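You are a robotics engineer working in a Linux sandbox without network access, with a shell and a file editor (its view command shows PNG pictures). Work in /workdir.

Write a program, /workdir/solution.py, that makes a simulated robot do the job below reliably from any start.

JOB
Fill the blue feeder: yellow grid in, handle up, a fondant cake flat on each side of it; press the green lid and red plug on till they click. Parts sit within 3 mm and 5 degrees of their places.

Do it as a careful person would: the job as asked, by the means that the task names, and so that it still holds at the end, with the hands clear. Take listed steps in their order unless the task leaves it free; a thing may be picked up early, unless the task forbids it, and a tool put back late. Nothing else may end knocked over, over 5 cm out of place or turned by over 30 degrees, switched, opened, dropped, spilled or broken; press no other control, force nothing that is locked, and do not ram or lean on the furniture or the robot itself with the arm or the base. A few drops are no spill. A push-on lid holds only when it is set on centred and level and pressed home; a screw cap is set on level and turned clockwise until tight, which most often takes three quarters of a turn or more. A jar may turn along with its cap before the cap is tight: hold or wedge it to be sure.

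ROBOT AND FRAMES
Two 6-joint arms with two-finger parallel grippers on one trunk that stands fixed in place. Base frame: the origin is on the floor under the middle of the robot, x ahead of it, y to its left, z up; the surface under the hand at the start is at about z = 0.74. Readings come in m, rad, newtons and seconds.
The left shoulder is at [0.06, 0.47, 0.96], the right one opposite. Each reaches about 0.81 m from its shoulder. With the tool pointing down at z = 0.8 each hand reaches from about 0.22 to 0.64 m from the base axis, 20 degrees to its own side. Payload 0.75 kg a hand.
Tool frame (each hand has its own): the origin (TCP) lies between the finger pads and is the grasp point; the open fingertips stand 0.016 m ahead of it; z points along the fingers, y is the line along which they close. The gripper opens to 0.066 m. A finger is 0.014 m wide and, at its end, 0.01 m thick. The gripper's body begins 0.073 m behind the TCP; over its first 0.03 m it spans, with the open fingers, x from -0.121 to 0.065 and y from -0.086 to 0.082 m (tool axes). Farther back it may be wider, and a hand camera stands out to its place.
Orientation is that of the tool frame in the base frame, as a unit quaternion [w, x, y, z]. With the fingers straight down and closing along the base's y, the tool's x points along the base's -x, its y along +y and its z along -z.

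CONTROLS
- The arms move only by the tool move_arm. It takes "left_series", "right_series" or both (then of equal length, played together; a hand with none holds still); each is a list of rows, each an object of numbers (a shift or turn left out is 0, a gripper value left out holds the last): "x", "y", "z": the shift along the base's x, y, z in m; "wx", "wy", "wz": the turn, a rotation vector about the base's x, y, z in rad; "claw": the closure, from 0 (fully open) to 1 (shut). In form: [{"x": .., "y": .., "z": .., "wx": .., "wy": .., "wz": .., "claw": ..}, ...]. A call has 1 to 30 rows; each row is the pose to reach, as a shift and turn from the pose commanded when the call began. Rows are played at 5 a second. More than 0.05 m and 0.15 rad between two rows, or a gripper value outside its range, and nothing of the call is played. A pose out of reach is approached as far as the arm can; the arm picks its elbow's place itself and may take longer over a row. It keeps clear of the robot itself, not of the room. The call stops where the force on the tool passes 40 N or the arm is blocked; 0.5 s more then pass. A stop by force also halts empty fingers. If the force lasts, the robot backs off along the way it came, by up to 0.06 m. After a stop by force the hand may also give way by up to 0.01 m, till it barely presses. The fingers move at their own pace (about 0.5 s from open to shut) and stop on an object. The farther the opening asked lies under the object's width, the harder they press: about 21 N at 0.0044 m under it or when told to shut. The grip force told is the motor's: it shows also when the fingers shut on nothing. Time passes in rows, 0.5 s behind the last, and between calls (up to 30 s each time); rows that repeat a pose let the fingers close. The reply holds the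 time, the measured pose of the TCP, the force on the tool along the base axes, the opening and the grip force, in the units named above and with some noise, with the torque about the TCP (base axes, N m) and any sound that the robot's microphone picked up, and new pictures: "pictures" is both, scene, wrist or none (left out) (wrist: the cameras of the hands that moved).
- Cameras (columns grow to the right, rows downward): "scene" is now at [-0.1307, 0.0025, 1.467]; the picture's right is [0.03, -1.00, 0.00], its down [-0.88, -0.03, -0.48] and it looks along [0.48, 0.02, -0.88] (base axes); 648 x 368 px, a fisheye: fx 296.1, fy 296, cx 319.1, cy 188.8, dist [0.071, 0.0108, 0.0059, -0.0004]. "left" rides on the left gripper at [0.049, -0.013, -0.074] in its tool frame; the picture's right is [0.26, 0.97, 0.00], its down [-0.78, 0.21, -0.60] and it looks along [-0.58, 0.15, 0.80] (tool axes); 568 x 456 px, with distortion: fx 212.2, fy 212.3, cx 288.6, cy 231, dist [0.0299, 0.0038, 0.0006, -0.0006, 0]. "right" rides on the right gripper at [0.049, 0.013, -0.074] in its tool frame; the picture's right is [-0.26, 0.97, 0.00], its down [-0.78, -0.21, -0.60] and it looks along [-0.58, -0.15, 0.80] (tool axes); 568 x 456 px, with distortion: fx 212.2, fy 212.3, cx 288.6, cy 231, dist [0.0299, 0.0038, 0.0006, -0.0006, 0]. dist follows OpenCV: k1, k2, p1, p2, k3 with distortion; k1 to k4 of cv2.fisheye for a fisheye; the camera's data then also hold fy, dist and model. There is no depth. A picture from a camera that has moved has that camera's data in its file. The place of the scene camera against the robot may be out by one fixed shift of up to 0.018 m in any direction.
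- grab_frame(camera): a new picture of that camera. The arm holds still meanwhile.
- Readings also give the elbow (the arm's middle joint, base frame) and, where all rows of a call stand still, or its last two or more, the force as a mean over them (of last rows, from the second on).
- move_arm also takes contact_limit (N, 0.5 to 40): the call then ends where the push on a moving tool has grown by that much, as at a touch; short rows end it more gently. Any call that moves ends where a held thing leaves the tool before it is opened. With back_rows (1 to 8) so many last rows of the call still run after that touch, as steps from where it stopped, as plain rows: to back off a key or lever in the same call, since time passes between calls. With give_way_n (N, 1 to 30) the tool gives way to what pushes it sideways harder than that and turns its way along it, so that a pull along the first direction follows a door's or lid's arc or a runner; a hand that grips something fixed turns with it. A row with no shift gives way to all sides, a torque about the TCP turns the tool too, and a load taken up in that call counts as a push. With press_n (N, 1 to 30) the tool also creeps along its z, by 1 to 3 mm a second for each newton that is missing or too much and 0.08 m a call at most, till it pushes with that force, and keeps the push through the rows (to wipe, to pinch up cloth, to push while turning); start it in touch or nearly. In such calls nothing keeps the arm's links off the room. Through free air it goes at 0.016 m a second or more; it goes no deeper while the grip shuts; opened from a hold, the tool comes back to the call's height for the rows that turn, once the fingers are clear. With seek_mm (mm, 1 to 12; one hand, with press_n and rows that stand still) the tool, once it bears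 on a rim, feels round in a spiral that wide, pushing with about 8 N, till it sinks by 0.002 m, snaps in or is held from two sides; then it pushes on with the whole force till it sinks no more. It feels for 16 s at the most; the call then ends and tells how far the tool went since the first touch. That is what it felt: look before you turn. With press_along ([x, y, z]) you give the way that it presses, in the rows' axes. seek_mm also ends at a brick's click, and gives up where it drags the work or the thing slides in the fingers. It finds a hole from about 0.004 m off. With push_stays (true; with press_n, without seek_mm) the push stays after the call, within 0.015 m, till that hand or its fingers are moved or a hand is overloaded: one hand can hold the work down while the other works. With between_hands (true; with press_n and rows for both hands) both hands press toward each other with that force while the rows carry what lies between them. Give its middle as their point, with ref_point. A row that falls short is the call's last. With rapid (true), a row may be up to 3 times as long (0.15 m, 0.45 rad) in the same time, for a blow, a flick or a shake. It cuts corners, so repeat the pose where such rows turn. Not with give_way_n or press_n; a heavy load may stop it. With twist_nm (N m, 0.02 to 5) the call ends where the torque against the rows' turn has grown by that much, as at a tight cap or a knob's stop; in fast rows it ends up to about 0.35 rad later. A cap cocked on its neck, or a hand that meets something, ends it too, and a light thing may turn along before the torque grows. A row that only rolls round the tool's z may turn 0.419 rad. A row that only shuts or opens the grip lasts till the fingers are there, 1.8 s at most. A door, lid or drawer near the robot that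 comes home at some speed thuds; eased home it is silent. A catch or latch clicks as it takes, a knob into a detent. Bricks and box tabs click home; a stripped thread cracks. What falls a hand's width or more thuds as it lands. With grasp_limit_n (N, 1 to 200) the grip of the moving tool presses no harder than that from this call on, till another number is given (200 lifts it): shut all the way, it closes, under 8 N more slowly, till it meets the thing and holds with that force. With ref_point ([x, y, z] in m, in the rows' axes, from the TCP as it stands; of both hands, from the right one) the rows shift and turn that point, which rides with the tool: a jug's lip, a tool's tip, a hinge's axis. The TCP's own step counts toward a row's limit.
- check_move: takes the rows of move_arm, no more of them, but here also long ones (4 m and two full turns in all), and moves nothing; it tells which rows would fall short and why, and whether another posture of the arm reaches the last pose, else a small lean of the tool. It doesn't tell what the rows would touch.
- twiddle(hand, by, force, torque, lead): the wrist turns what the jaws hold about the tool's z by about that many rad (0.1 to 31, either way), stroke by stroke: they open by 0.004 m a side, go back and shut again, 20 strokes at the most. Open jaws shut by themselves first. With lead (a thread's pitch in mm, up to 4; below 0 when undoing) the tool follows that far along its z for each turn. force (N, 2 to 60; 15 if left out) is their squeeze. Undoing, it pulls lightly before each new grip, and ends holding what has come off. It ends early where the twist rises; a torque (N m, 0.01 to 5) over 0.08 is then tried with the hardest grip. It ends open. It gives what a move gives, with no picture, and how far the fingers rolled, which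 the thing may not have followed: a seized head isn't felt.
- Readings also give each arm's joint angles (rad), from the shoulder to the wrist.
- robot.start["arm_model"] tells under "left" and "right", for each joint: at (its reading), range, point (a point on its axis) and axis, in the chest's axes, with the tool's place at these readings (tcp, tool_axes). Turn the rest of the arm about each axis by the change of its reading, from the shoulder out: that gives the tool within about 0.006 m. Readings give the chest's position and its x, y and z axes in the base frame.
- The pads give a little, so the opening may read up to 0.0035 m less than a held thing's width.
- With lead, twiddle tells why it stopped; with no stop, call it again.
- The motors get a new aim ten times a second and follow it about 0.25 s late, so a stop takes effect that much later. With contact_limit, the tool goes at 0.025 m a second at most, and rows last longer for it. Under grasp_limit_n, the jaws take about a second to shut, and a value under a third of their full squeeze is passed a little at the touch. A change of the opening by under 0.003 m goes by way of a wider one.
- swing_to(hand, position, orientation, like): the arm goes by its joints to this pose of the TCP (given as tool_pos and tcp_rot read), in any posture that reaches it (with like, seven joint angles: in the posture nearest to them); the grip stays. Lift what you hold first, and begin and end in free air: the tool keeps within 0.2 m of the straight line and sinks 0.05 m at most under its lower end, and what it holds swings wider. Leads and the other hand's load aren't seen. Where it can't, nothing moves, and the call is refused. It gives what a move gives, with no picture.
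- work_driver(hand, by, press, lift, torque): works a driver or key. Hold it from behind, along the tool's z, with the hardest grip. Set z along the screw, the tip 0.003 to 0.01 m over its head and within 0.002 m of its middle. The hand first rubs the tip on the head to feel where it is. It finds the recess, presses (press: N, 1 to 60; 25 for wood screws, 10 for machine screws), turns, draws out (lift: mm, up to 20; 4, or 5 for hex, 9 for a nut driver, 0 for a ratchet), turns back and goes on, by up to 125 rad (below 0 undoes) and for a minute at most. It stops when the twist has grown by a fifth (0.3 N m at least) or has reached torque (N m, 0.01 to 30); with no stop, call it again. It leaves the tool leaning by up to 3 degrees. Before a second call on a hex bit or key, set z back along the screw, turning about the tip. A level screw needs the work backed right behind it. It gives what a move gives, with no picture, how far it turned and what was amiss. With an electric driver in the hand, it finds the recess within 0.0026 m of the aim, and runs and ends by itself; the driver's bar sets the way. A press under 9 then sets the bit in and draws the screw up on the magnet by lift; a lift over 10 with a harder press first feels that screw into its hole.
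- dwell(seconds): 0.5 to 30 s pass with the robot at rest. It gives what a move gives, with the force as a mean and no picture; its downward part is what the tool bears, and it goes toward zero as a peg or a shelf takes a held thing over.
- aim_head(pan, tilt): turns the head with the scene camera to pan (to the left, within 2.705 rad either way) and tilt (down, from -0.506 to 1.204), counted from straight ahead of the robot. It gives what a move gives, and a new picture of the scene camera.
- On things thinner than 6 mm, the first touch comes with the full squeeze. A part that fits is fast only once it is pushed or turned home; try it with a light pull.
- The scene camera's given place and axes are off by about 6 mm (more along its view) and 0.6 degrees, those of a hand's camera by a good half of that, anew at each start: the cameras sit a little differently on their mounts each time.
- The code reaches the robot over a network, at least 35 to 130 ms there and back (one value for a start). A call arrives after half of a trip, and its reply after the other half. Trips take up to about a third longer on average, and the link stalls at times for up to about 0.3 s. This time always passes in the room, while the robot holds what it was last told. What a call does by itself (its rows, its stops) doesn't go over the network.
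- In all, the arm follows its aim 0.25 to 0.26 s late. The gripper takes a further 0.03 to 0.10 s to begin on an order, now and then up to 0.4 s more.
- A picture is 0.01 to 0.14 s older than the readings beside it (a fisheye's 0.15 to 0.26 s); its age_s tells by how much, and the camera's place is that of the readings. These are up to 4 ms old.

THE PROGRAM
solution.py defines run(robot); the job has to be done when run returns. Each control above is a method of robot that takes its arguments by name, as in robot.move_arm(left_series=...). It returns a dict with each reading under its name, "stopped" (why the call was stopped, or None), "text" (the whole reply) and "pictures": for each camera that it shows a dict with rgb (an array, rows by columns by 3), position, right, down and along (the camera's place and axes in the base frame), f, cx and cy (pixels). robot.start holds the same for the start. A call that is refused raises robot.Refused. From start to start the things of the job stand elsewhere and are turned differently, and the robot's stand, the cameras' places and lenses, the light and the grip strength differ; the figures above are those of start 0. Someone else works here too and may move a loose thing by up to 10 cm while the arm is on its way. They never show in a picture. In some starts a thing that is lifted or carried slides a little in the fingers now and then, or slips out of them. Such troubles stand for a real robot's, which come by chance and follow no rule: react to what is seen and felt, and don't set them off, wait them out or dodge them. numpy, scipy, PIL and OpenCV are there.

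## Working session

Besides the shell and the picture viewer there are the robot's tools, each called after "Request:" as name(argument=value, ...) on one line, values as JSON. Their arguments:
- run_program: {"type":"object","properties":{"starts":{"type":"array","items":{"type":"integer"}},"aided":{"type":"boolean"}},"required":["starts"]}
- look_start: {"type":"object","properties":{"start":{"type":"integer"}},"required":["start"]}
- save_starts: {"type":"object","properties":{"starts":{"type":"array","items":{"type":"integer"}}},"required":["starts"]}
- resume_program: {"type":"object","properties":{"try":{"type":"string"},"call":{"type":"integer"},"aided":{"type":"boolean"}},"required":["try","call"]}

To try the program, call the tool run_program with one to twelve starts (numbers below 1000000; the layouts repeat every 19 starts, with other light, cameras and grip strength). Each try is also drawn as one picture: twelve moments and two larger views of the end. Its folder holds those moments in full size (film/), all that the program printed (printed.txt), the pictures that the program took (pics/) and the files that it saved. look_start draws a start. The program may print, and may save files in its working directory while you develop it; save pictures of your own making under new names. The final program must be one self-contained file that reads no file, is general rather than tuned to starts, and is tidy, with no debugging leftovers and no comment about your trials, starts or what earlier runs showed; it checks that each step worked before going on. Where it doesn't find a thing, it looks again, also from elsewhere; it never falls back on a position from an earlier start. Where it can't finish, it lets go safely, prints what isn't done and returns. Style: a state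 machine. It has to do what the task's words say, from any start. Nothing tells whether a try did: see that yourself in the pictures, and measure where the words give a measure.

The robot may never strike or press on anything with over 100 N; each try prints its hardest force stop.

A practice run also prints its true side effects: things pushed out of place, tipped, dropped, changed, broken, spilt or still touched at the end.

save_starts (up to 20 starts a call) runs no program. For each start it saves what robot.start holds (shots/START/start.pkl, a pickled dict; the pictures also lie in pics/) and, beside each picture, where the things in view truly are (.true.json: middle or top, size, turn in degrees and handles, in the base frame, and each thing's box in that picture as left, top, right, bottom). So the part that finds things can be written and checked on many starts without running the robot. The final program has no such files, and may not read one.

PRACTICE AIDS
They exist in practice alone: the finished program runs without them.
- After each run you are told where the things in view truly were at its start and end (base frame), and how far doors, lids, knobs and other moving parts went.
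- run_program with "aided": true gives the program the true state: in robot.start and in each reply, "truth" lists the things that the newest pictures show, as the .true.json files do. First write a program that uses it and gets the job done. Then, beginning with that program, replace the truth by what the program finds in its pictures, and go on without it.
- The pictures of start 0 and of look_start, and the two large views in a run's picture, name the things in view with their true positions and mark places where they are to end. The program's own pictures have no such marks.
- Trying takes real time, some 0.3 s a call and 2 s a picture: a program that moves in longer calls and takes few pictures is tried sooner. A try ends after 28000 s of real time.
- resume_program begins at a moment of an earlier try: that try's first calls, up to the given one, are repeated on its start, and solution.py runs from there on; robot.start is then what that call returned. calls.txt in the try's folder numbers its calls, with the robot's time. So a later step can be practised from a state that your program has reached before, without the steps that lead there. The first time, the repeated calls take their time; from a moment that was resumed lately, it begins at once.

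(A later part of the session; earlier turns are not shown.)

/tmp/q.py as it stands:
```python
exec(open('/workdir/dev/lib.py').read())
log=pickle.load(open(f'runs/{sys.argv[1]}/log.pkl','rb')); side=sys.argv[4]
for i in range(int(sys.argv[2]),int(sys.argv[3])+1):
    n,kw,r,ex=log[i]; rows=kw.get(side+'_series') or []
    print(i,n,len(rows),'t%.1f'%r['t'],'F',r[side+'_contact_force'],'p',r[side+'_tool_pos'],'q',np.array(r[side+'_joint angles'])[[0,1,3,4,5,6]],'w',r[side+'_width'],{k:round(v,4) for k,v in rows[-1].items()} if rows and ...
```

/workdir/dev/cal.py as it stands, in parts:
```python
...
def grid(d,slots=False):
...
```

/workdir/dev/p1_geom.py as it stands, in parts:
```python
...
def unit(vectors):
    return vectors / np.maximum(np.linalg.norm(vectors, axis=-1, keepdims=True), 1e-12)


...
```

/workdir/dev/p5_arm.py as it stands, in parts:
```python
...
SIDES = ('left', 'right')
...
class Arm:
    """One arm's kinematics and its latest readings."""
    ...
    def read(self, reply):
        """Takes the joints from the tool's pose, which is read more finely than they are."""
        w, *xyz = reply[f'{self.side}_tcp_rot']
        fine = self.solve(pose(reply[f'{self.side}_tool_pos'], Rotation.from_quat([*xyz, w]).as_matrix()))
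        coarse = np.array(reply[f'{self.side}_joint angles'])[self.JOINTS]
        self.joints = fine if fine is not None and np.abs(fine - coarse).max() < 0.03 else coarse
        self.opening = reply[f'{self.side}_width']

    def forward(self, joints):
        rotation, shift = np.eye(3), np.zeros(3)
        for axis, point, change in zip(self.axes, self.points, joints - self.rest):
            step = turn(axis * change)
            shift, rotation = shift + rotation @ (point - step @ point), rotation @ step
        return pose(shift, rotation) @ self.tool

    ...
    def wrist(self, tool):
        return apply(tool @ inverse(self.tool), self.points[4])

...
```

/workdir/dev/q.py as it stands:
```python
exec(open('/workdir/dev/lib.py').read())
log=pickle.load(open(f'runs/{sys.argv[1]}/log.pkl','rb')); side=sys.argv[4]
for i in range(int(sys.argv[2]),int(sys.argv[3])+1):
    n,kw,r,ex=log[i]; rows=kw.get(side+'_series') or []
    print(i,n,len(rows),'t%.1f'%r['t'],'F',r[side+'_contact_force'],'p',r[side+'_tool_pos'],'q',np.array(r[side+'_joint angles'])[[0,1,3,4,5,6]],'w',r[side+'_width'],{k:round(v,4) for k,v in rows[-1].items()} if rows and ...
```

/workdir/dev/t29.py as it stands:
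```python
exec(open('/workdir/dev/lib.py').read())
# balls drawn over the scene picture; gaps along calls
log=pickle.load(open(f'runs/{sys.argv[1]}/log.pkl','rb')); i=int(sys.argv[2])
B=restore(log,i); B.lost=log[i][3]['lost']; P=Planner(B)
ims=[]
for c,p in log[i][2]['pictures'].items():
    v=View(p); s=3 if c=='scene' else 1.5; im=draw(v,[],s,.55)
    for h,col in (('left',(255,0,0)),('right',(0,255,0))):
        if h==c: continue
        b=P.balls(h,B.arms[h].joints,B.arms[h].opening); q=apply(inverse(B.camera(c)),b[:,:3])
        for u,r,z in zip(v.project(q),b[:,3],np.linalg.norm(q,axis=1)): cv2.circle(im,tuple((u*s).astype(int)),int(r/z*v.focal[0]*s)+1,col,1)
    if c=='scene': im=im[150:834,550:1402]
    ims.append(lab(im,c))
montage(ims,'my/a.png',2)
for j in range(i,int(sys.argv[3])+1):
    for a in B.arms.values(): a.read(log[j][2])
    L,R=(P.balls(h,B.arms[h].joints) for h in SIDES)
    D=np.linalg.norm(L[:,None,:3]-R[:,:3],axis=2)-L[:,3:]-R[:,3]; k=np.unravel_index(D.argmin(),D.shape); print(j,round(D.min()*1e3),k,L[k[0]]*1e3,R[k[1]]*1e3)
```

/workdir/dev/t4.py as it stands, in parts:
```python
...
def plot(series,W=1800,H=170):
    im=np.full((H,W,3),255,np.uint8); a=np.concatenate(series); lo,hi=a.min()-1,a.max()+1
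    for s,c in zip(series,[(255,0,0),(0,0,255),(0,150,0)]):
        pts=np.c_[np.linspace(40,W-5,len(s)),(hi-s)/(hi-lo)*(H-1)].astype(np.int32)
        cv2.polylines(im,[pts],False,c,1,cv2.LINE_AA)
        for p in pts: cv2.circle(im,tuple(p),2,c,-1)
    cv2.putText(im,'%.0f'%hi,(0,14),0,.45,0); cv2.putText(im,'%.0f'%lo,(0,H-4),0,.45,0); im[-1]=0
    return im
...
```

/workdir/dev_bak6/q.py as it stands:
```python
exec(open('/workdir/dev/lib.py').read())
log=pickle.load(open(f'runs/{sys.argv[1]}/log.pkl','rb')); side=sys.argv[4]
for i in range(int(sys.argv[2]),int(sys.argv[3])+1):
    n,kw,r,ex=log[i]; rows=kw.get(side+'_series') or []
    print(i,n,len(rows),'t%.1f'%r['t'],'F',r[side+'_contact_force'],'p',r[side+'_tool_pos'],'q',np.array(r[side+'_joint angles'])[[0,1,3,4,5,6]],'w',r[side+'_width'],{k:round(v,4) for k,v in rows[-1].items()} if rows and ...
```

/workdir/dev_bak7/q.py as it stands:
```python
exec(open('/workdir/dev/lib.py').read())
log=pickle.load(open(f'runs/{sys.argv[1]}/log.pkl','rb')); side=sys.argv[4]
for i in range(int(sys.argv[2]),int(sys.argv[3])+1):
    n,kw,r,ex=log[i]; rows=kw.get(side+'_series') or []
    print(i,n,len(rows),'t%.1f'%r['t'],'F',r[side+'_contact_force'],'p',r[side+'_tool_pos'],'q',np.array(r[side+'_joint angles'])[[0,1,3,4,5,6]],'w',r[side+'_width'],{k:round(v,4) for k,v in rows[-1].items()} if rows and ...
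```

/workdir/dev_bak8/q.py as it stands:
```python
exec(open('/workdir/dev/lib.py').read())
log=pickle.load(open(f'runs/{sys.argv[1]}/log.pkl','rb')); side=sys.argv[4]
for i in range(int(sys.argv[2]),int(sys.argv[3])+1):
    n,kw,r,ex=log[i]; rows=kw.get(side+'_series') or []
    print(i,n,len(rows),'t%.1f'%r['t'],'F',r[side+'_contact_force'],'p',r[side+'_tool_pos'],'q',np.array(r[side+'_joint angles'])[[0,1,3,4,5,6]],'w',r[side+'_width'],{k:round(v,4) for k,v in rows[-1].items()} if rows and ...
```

View /workdir/my/a.png

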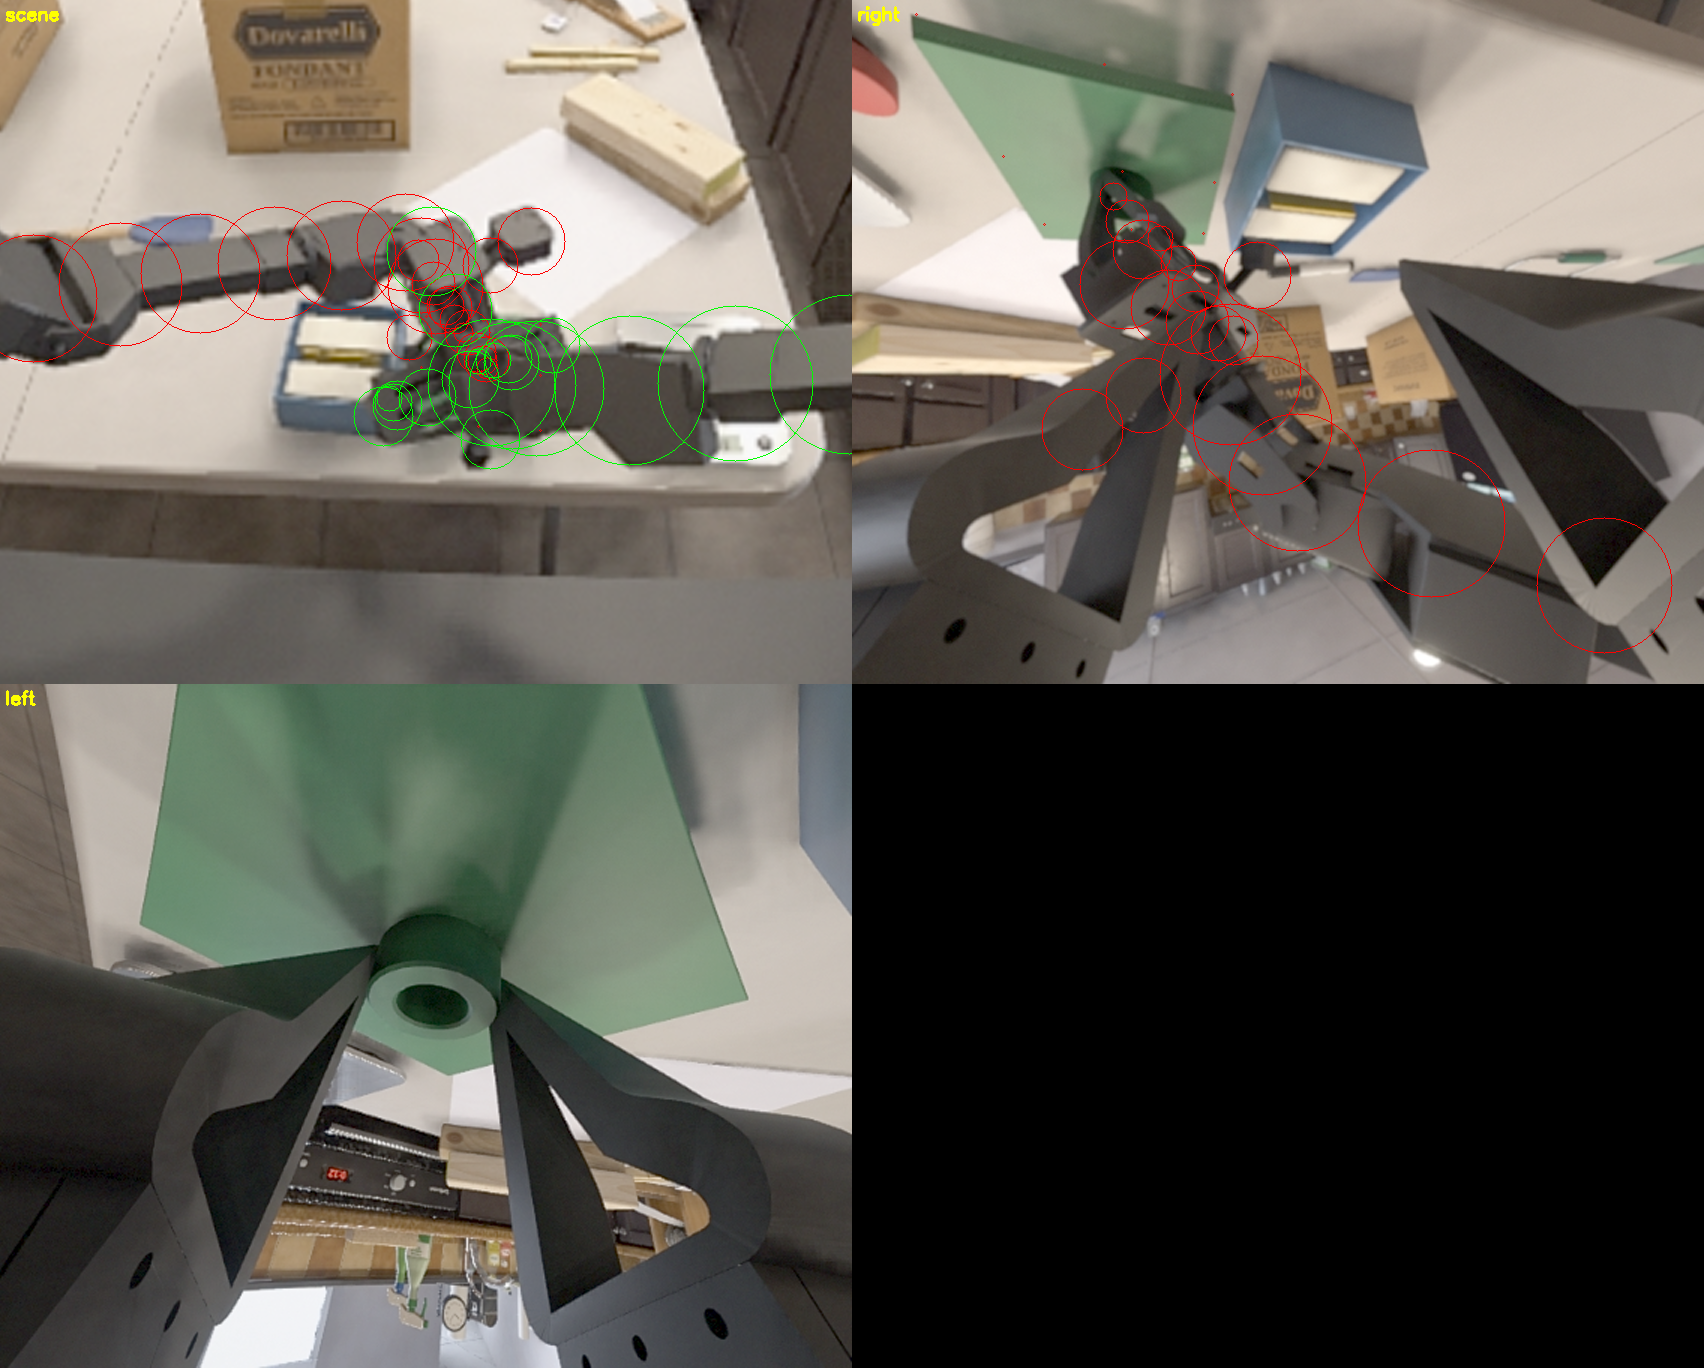

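```bash
cd /workdir; python3 dev/q.py 040_start214 113 127 left -r; python3 dev/q.py 040_start214 117 123 right; python3 dev/t29.py 040_start214 118 122; python3 - <<'EOF'
import pickle
log=pickle.load(open('/workdir/runs/040_start214/log.pkl','rb'))
for r in log[119][1]['left_series']: print({k:round(v,4) for k,v in r.items()})
print(log[119][2]['text'])
print([ (t['name'],t['centre']) for t in log[118][2]['truth']][:8])
print([ (t['name'],t['centre']) for t in log[121][2]['truth']][:8])
EOF
```

```text
113 move_arm 0 t238.6 F [5.7, -2.7, -8.0] p [0.4456, 0.39, 0.8105] q [ 0.5   0.55  1.82 -0.68  1.13  2.3 ] w 0.0416 
114 move_arm 1 t239.4 F [5.5, -2.6, -8.7] p [0.4456, 0.39, 0.8107] q [ 0.5   0.55  1.82 -0.68  1.13  2.3 ] w 0.0416 {'z': 0.0}
115 move_arm 30 t247.2 F [-5.5, 3.2, -0.2] p [0.5038, 0.1996, 0.8494] q [0.54 0.67 1.27 0.02 1.17 0.56] w 0.0416 {'x': 0.058, 'y': -0.1925, 'z': 0.0345, 'wx': -0.4517, 'wy': 0.4765, 'wz': -1.3487}
116 move_arm 30 t253.8 F [-16.4, 11.6, -1.5] p [0.5209, 0.0192, 0.8733] q [ 0.6   1.04  0.62  0.64  1.26 -1.1 ] w 0.0416 {'x': 0.0137, 'y': -0.1807, 'z': 0.0288, 'wx': -0.5539, 'wy': -0.4401, 'wz': -1.519}
117 move_arm 4 t255.2 F [-10.8, 7.3, -1.9] p [0.5181, 0.0096, 0.8627] q [ 0.6   1.1   0.56  0.68  1.27 -1.21] w 0.0416 {'x': -0.0019, 'y': -0.0094, 'z': -0.0105, 'wx': -0.0442, 'wy': -0.0424, 'wz': -0.0873}
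118 move_arm 1 t256.1 F [-11.1, 7.3, -0.8] p [0.5182, 0.0095, 0.8626] q [ 0.6   1.1   0.56  0.68  1.27 -1.21] w 0.0416 {'z': 0.0}
119 move_arm 3 t258.6 F [-11.1, 7.3, -1.6] p [0.512, 0.0155, 0.8257] q [ 0.6   1.07  0.75  0.71  1.14 -1.3 ] w 0.0414 {'x': -0.0012, 'y': 0.0022, 'z': 0.0119, 'wx': -0.0468, 'wy': -0.0714, 'wz': 0.0221}
120 move_arm 12 t261.7 F [3.8, -2.5, -8.2] p [0.513, 0.0144, 0.9046] q [ 0.6   1.02  0.57  0.66  1.33 -1.15] w 0.0414 {'x': -0.0003, 'y': -0.0004, 'z': 0.0971, 'wx': -0.01, 'wy': -0.0154, 'wz': -0.0119}
121 move_arm 1 t262.5 F [2.8, -2.7, -7.5] p [0.5131, 0.0144, 0.9051] q [ 0.6   1.02  0.56  0.66  1.33 -1.15] w 0.0414 {'z': 0.0}
122 move_arm 0 t264.9 F [6.5, -4.3, -7.0] p [0.5135, 0.0142, 0.9064] q [ 0.6   1.02  0.56  0.66  1.33 -1.15] w 0.0414 
123 move_arm 1 t265.7 F [5.9, -4.9, -6.5] p [0.5136, 0.0141, 0.9069] q [ 0.6   1.02  0.56  0.66  1.33 -1.15] w 0.0414 {'z': 0.0}
124 move_arm 6 t268.2 F [21.1, -14.1, -5.6] p [0.5129, 0.0126, 0.8726] q [ 0.61  0.98  0.76  0.69  1.16 -1.29] w 0.0414 {'x': -0.001, 'y': -0.004, 'z': -0.0349, 'wx': -0.0254, 'wy': -0.0513, 'wz': 0.0004}
125 move_arm 1 t269.1 F [19.9, -13.7, -5.3] p [0.5128, 0.0126, 0.8728] q [ 0.61  0.98  0.76  0.69  1.16 -1.29] w 0.0414 {'z': 0.0}
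126 move_arm 1 t270.9 F [6.3, -4.1, -2.2] p [0.5134, 0.0131, 0.87] q [ 0.61  0.98  0.77  0.69  1.15 -1.29] w 0.0414 {'x': 0.0007, 'y': 0.0017, 'z': -0.018, 'wx': 0.011, 'wy': 0.0142, 'wz': 0.0084}
127 move_arm 1 t271.8 F [4.3, -3.0, -0.1] p [0.5145, 0.0114, 0.8706] q [ 0.61  0.98  0.77  0.7   1.14 -1.3 ] w 0.0414 {'x': 0.0008, 'y': -0.0006, 'z': -0.0036, 'wx': -0.0043, 'wy': -0.0052, 'wz': 0.0002}
117 move_arm 0 t255.2 F [-0.1, 0.0, -0.4] p [0.4476, -0.0868, 0.9354] q [ 0.78  0.36  1.61  0.02  0.6  -0.09] w 0.0661 
118 move_arm 1 t256.1 F [0.6, 1.1, -0.7] p [0.4476, -0.0868, 0.9354] q [ 0.78  0.36  1.61  0.02  0.6  -0.09] w 0.0661 
119 move_arm 0 t258.6 F [1.8, 3.0, 1.5] p [0.4478, -0.0866, 0.9357] q [ 0.78  0.36  1.61  0.02  0.6  -0.1 ] w 0.0661 
120 move_arm 0 t261.7 F [1.2, 0.9, 0.7] p [0.4477, -0.0867, 0.9356] q [ 0.78  0.36  1.61  0.02  0.59 -0.1 ] w 0.0661 
121 move_arm 0 t262.5 F [1.4, 1.3, 0.6] p [0.4477, -0.0867, 0.9355] q [ 0.78  0.36  1.62  0.02  0.59 -0.1 ] w 0.0661 
122 move_arm 6 t264.9 F [7.3, 6.4, -2.4] p [0.4201, -0.1093, 0.9445] q [ 0.78  0.25  1.73  0.01  0.62 -0.1 ] w 0.0661 
123 move_arm 1 t265.7 F [7.7, 6.7, -3.6] p [0.42, -0.1094, 0.9445] q [ 0.78  0.25  1.73  0.01  0.62 -0.1 ] w 0.0661 
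118 62 (np.int64(13), np.int64(13)) [522.07  -6.18 996.38  30.  ] [ 461.86  -70.14 1080.65   30.  ]
119 78 (np.int64(13), np.int64(3)) [515.39  -0.93 959.72  30.  ] [414.15 -60.31 947.32  10.  ]
120 38 (np.int64(13), np.int64(13)) [ 518.76   -3.03 1038.27   30.  ] [ 461.62  -70.18 1080.9    30.  ]
121 38 (np.int64(13), np.int64(13)) [ 518.87   -3.03 1038.77   30.  ] [ 461.62  -70.18 1080.8    30.  ]
122 68 (np.int64(13), np.int64(13)) [ 518.86   -2.78 1040.13   30.  ] [ 436.67  -88.05 1088.67   30.  ]
{'x': -0.0001, 'y': 0.0001, 'z': 0.0063, 'wx': -0.0259, 'wy': -0.0347, 'wz': 0.0098}
{'x': -0.0008, 'y': 0.0015, 'z': 0.0106, 'wx': -0.0421, 'wy': -0.062, 'wz': 0.0188}
{'x': -0.0012, 'y': 0.0022, 'z': 0.0119, 'wx': -0.0468, 'wy': -0.0714, 'wz': 0.0221}
t: 258.6
left_tool_pos: [0.512, 0.0155, 0.8257]
left_tcp_rot: [0.193, 0.691, 0.638, -0.28]
left_contact_force: [-11.1, 7.3, -1.6]
left_moment: [-0.15, -0.08, 0.13]
left_width: 0.0414
left_grip_force: 32.9
left_joint angles: [0.602, 1.068, 0.0, 0.749, 0.712, 1.14, -1.297]
left_elbow: [0.3001, 0.3054, 1.051]
right_tool_pos: [0.4478, -0.0866, 0.9357]
right_tcp_rot: [0.265, -0.398, 0.872, 0.102]
right_contact_force: [1.8, 3.0, 1.5]
right_moment: [-0.2, 0.15, 0.01]
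right_width: 0.0661
right_grip_force: 0.1
right_joint angles: [0.775, 0.356, 0.0, 1.614, 0.021, 0.597, -0.096]
right_elbow: [0.1756, -0.3568, 1.2186]
left joints allow a turn about the tool's z of: [1.745, -4.363]
chest position: [0.0001, -0.0001, 0.9601]
chest axes: [[1.0, 0.0, 0.0], [0.0, 1.0, 0.0], [0.0, 0.0, 1.0]]
head pan, tilt: [0.051, 0.948]
stops so far: 1, the hardest at 40 N
stopped in row 3 (left hand): the force on the tool passed its limit at 40 N (the readings are from after the stop); the commanded pose is now the measured one
[('fondant feeder', [0.478, 0.01, 0.767]), ('bee grid', [0.479, 0.009, 0.766]), ('fondant cake', [0.447, 0.015, 0.766]), ('fondant cake', [0.512, 0.004, 0.83]), ('feeder lid', [0.447, -0.153, 0.754]), ('vent plug', [0.588, -0.132, 0.751]), ('marker pen', [0.63, 0.08, 0.749]), ('silicone spatula', [0.66, 0.31, 0.746])]
[('fondant feeder', [0.478, 0.01, 0.767]), ('bee grid', [0.478, 0.009, 0.766]), ('fondant cake', [0.446, 0.015, 0.766]), ('fondant cake', [0.507, 0.009, 0.87]), ('feeder lid', [0.447, -0.153, 0.754]), ('vent plug', [0.588, -0.132, 0.751]), ('marker pen', [0.63, 0.08, 0.749]), ('silicone spatula', [0.66, 0.31, 0.746])]
```

View /workdir/my/a.png

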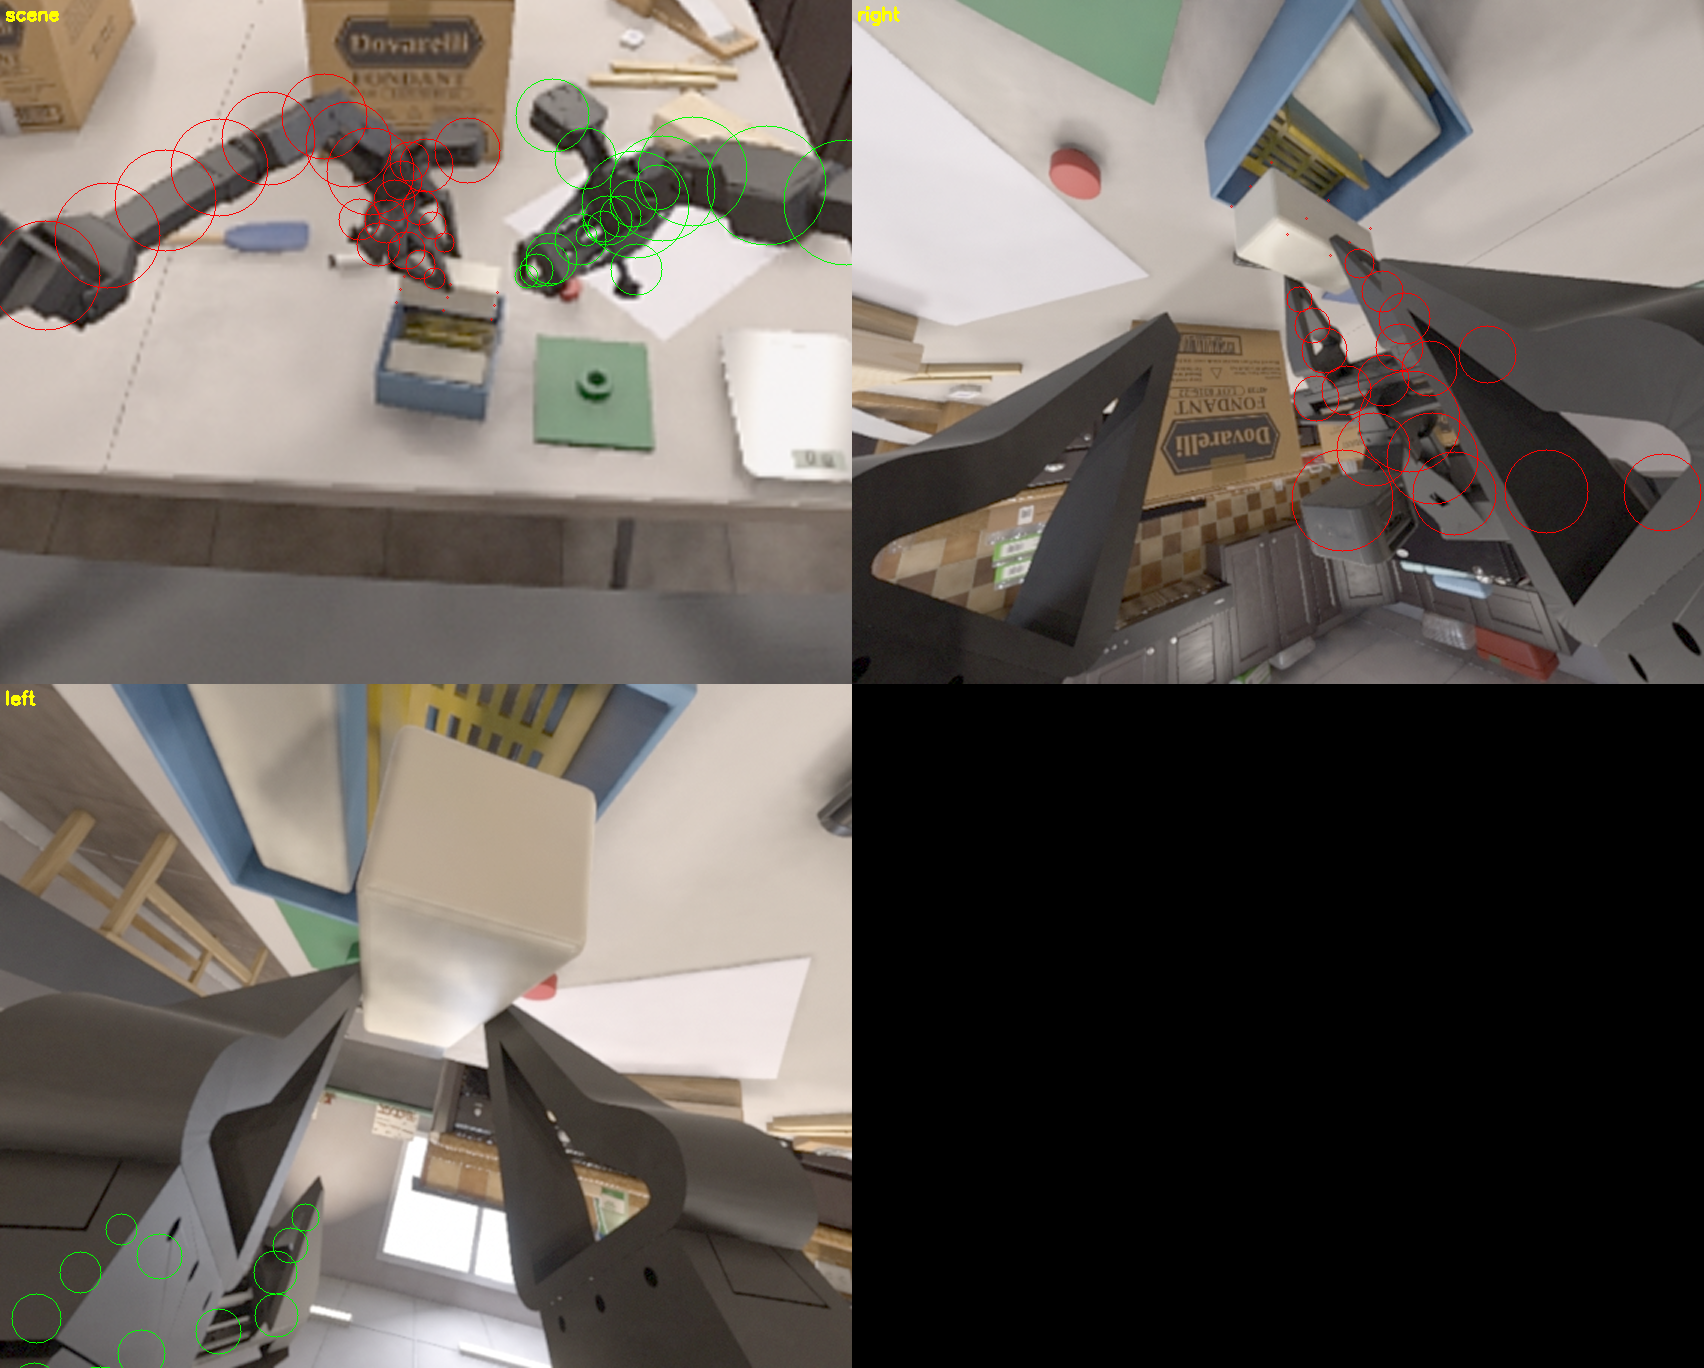

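```bash
cd /workdir; cat > dev/t30.py <<'EOF'
exec(open('/workdir/dev/lib.py').read())
import matplotlib; matplotlib.use('Agg'); import matplotlib.pyplot as plt
rows=[]
for f in sorted(glob.glob('runs/0[3-9]*/log.pkl')):
    log=pickle.load(open(f,'rb')); arms={h:Arm(h,log[0][2]) for h in SIDES}; out=[]
    for h,a in arms.items():
        R=[]; st=''
        for i,(n,kw,r,ex) in enumerate(log):
            if h+'_series' in kw and st not in ('press','mend','tamp','lower','roll'):
                a.read(r); w=a.wrist(a.forward(a.joints))-a.shoulder
                R.append((a.joints[2],np.linalg.norm(w),np.array(r[h+'_contact_force'])@unit(w),np.linalg.norm(r[h+'_contact_force']),i))
            for s,_ in ex.get('states',[]): st=s
        R=np.array(R); rows+=list(R); k=R[:,0].argmin()
        out.append('%s min elbow %.2f (stretch %.3f call %d) maxF %.0f norm %.1f'%(h,R[k,0],R[k,1],R[k,4],R[:,3].max(),(abs(R[:,2])*np.sin((R[:,0]-.2)/2)).max()))
    print(f[5:-8],int(f.split('start')[1][:-8])%19,*out,sep=' | ')
R=np.array(rows); plt.figure(figsize=(12,6)); plt.plot(R[:,0],R[:,2],'.',ms=3); plt.grid(); plt.xlabel('elbow'); plt.ylabel('radial force'); plt.savefig('my/a.png')
EOF
python3 dev/t30.py 2>&1 | tail -40
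```

```text
Traceback (most recent call last):
  File "/workdir/dev/t30.py", line 2, in <module>
    import matplotlib; matplotlib.use('Agg'); import matplotlib.pyplot as plt
    ^^^^^^^^^^^^^^^^^
ModuleNotFoundError: No module named 'matplotlib'
```

```bash
cd /workdir; python3 - <<'EOF'
s=open('dev/t30.py').read()
s=s.replace("import matplotlib; matplotlib.use('Agg'); import matplotlib.pyplot as plt\n","")
s=s[:s.index("R=np.array(rows); plt")]+'''R=np.array(rows)
for lo,hi in zip((0,.6,.7,.8,.9,1,1.2,1.5),(.6,.7,.8,.9,1,1.2,1.5,3)):
    m=(R[:,0]>=lo)&(R[:,0]<hi)
    if m.any(): print(lo,hi,m.sum(),'stretch %.3f'%R[m,1].mean(),'radial pct',np.percentile(R[m,2],[0,5,50,95,100]))
'''
open('dev/t30.py','w').write(s)
EOF
python3 dev/t30.py 2>&1 | tail -40
```

```text
030_start86 | 10 | left min elbow 1.39 (stretch 0.500 call 81) maxF 18 norm 7.6 | right min elbow 0.93 (stretch 0.565 call 193) maxF 20 norm 7.8
030_start88 | 12 | left min elbow 1.12 (stretch 0.542 call 256) maxF 17 norm 8.0 | right min elbow 0.88 (stretch 0.571 call 204) maxF 20 norm 7.7
032_start89 | 13 | left min elbow 1.25 (stretch 0.524 call 23) maxF 13 norm 6.6 | right min elbow 1.29 (stretch 0.517 call 82) maxF 10 norm 6.0
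032_start90 | 14 | left min elbow 0.99 (stretch 0.559 call 84) maxF 17 norm 7.4 | right min elbow 1.84 (stretch 0.412 call 85) maxF 8 norm 5.9
033_start200 | 10 | left min elbow 1.47 (stretch 0.488 call 92) maxF 13 norm 7.2 | right min elbow 0.85 (stretch 0.574 call 26) maxF 20 norm 8.0
033_start201 | 11 | left min elbow 0.88 (stretch 0.571 call 155) maxF 19 norm 7.3 | right min elbow 0.91 (stretch 0.568 call 246) maxF 17 norm 6.5
033_start202 | 12 | left min elbow 1.17 (stretch 0.536 call 255) maxF 17 norm 7.6 | right min elbow 0.86 (stretch 0.572 call 202) maxF 21 norm 7.6
033_start203 | 13 | left min elbow 1.06 (stretch 0.551 call 121) maxF 17 norm 7.6 | right min elbow 0.81 (stretch 0.578 call 122) maxF 18 norm 7.3
033_start204 | 14 | left min elbow 0.82 (stretch 0.577 call 106) maxF 22 norm 7.5 | right min elbow 0.83 (stretch 0.575 call 85) maxF 20 norm 7.9
033_start205 | 15 | left min elbow 0.70 (stretch 0.586 call 111) maxF 27 norm 7.8 | right min elbow 0.66 (stretch 0.590 call 11) maxF 20 norm 7.9
034_start206 | 16 | left min elbow 0.67 (stretch 0.589 call 26) maxF 23 norm 8.3 | right min elbow 1.57 (stretch 0.469 call 84) maxF 10 norm 7.0
034_start207 | 17 | left min elbow 0.86 (stretch 0.573 call 62) maxF 23 norm 7.5 | right min elbow 1.27 (stretch 0.520 call 23) maxF 12 norm 6.3
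039_start206 | 16 | left min elbow 0.73 (stretch 0.585 call 54) maxF 22 norm 8.4 | right min elbow 0.60 (stretch 0.593 call 179) maxF 25 norm 6.7
039_start208 | 18 | left min elbow 0.61 (stretch 0.593 call 118) maxF 28 norm 8.0 | right min elbow 0.62 (stretch 0.592 call 255) maxF 23 norm 7.3
039_start209 | 0 | left min elbow 1.01 (stretch 0.556 call 184) maxF 15 norm 7.6 | right min elbow 0.90 (stretch 0.569 call 214) maxF 19 norm 6.7
039_start210 | 1 | left min elbow 0.72 (stretch 0.585 call 113) maxF 24 norm 7.5 | right min elbow 0.70 (stretch 0.587 call 196) maxF 24 norm 7.2
039_start211 | 2 | left min elbow 0.72 (stretch 0.585 call 173) maxF 26 norm 8.1 | right min elbow 0.88 (stretch 0.571 call 259) maxF 16 norm 7.3
039_start350 | 8 | left min elbow 0.68 (stretch 0.588 call 32) maxF 23 norm 7.2 | right min elbow 0.82 (stretch 0.577 call 248) maxF 22 norm 7.8
040_start206 | 16 | left min elbow 0.78 (stretch 0.580 call 55) maxF 22 norm 8.2 | right min elbow 0.73 (stretch 0.584 call 233) maxF 24 norm 7.2
040_start212 | 3 | left min elbow 0.73 (stretch 0.584 call 109) maxF 25 norm 7.9 | right min elbow 0.69 (stretch 0.587 call 8) maxF 17 norm 7.5
040_start213 | 4 | left min elbow 0.91 (stretch 0.568 call 121) maxF 21 norm 7.8 | right min elbow 0.83 (stretch 0.575 call 55) maxF 20 norm 7.9
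040_start214 | 5 | left min elbow 0.57 (stretch 0.595 call 123) maxF 26 norm 7.8 | right min elbow 0.76 (stretch 0.582 call 185) maxF 19 norm 7.3
040_start215 | 6 | left min elbow 1.01 (stretch 0.556 call 184) maxF 18 norm 7.6 | right min elbow 0.79 (stretch 0.580 call 251) maxF 22 norm 7.7
040_start216 | 7 | left min elbow 0.85 (stretch 0.574 call 175) maxF 20 norm 8.4 | right min elbow 0.81 (stretch 0.577 call 216) maxF 20 norm 7.1
040_start217 | 8 | left min elbow 0.66 (stretch 0.589 call 27) maxF 23 norm 7.3 | right min elbow 0.75 (stretch 0.582 call 196) maxF 24 norm 8.0
040_start218 | 9 | left min elbow 0.81 (stretch 0.577 call 109) maxF 20 norm 8.3 | right min elbow 0.82 (stretch 0.577 call 212) maxF 23 norm 8.1
0 0.6 5 stretch 0.595 radial pct [-13.3  -13.27   2.53   5.77   6.43]
0.6 0.7 32 stretch 0.589 radial pct [-22.03 -20.31 -14.4   18.31  24.23]
0.7 0.8 216 stretch 0.581 radial pct [-21.06 -19.07   0.68  20.95  26.82]
0.8 0.9 433 stretch 0.574 radial pct [-19.28 -17.16   0.56  13.41  24.09]
0.9 1 454 stretch 0.563 radial pct [-18.35 -15.4    0.83  14.67  22.78]
1 1.2 1029 stretch 0.545 radial pct [-16.85 -13.69   0.84  14.1   21.33]
1.2 1.5 1036 stretch 0.509 radial pct [-13.76 -11.29  -0.21  11.86  15.36]
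1.5 3 2076 stretch 0.417 radial pct [-11.52  -8.17   0.96   9.42  12.69]
```

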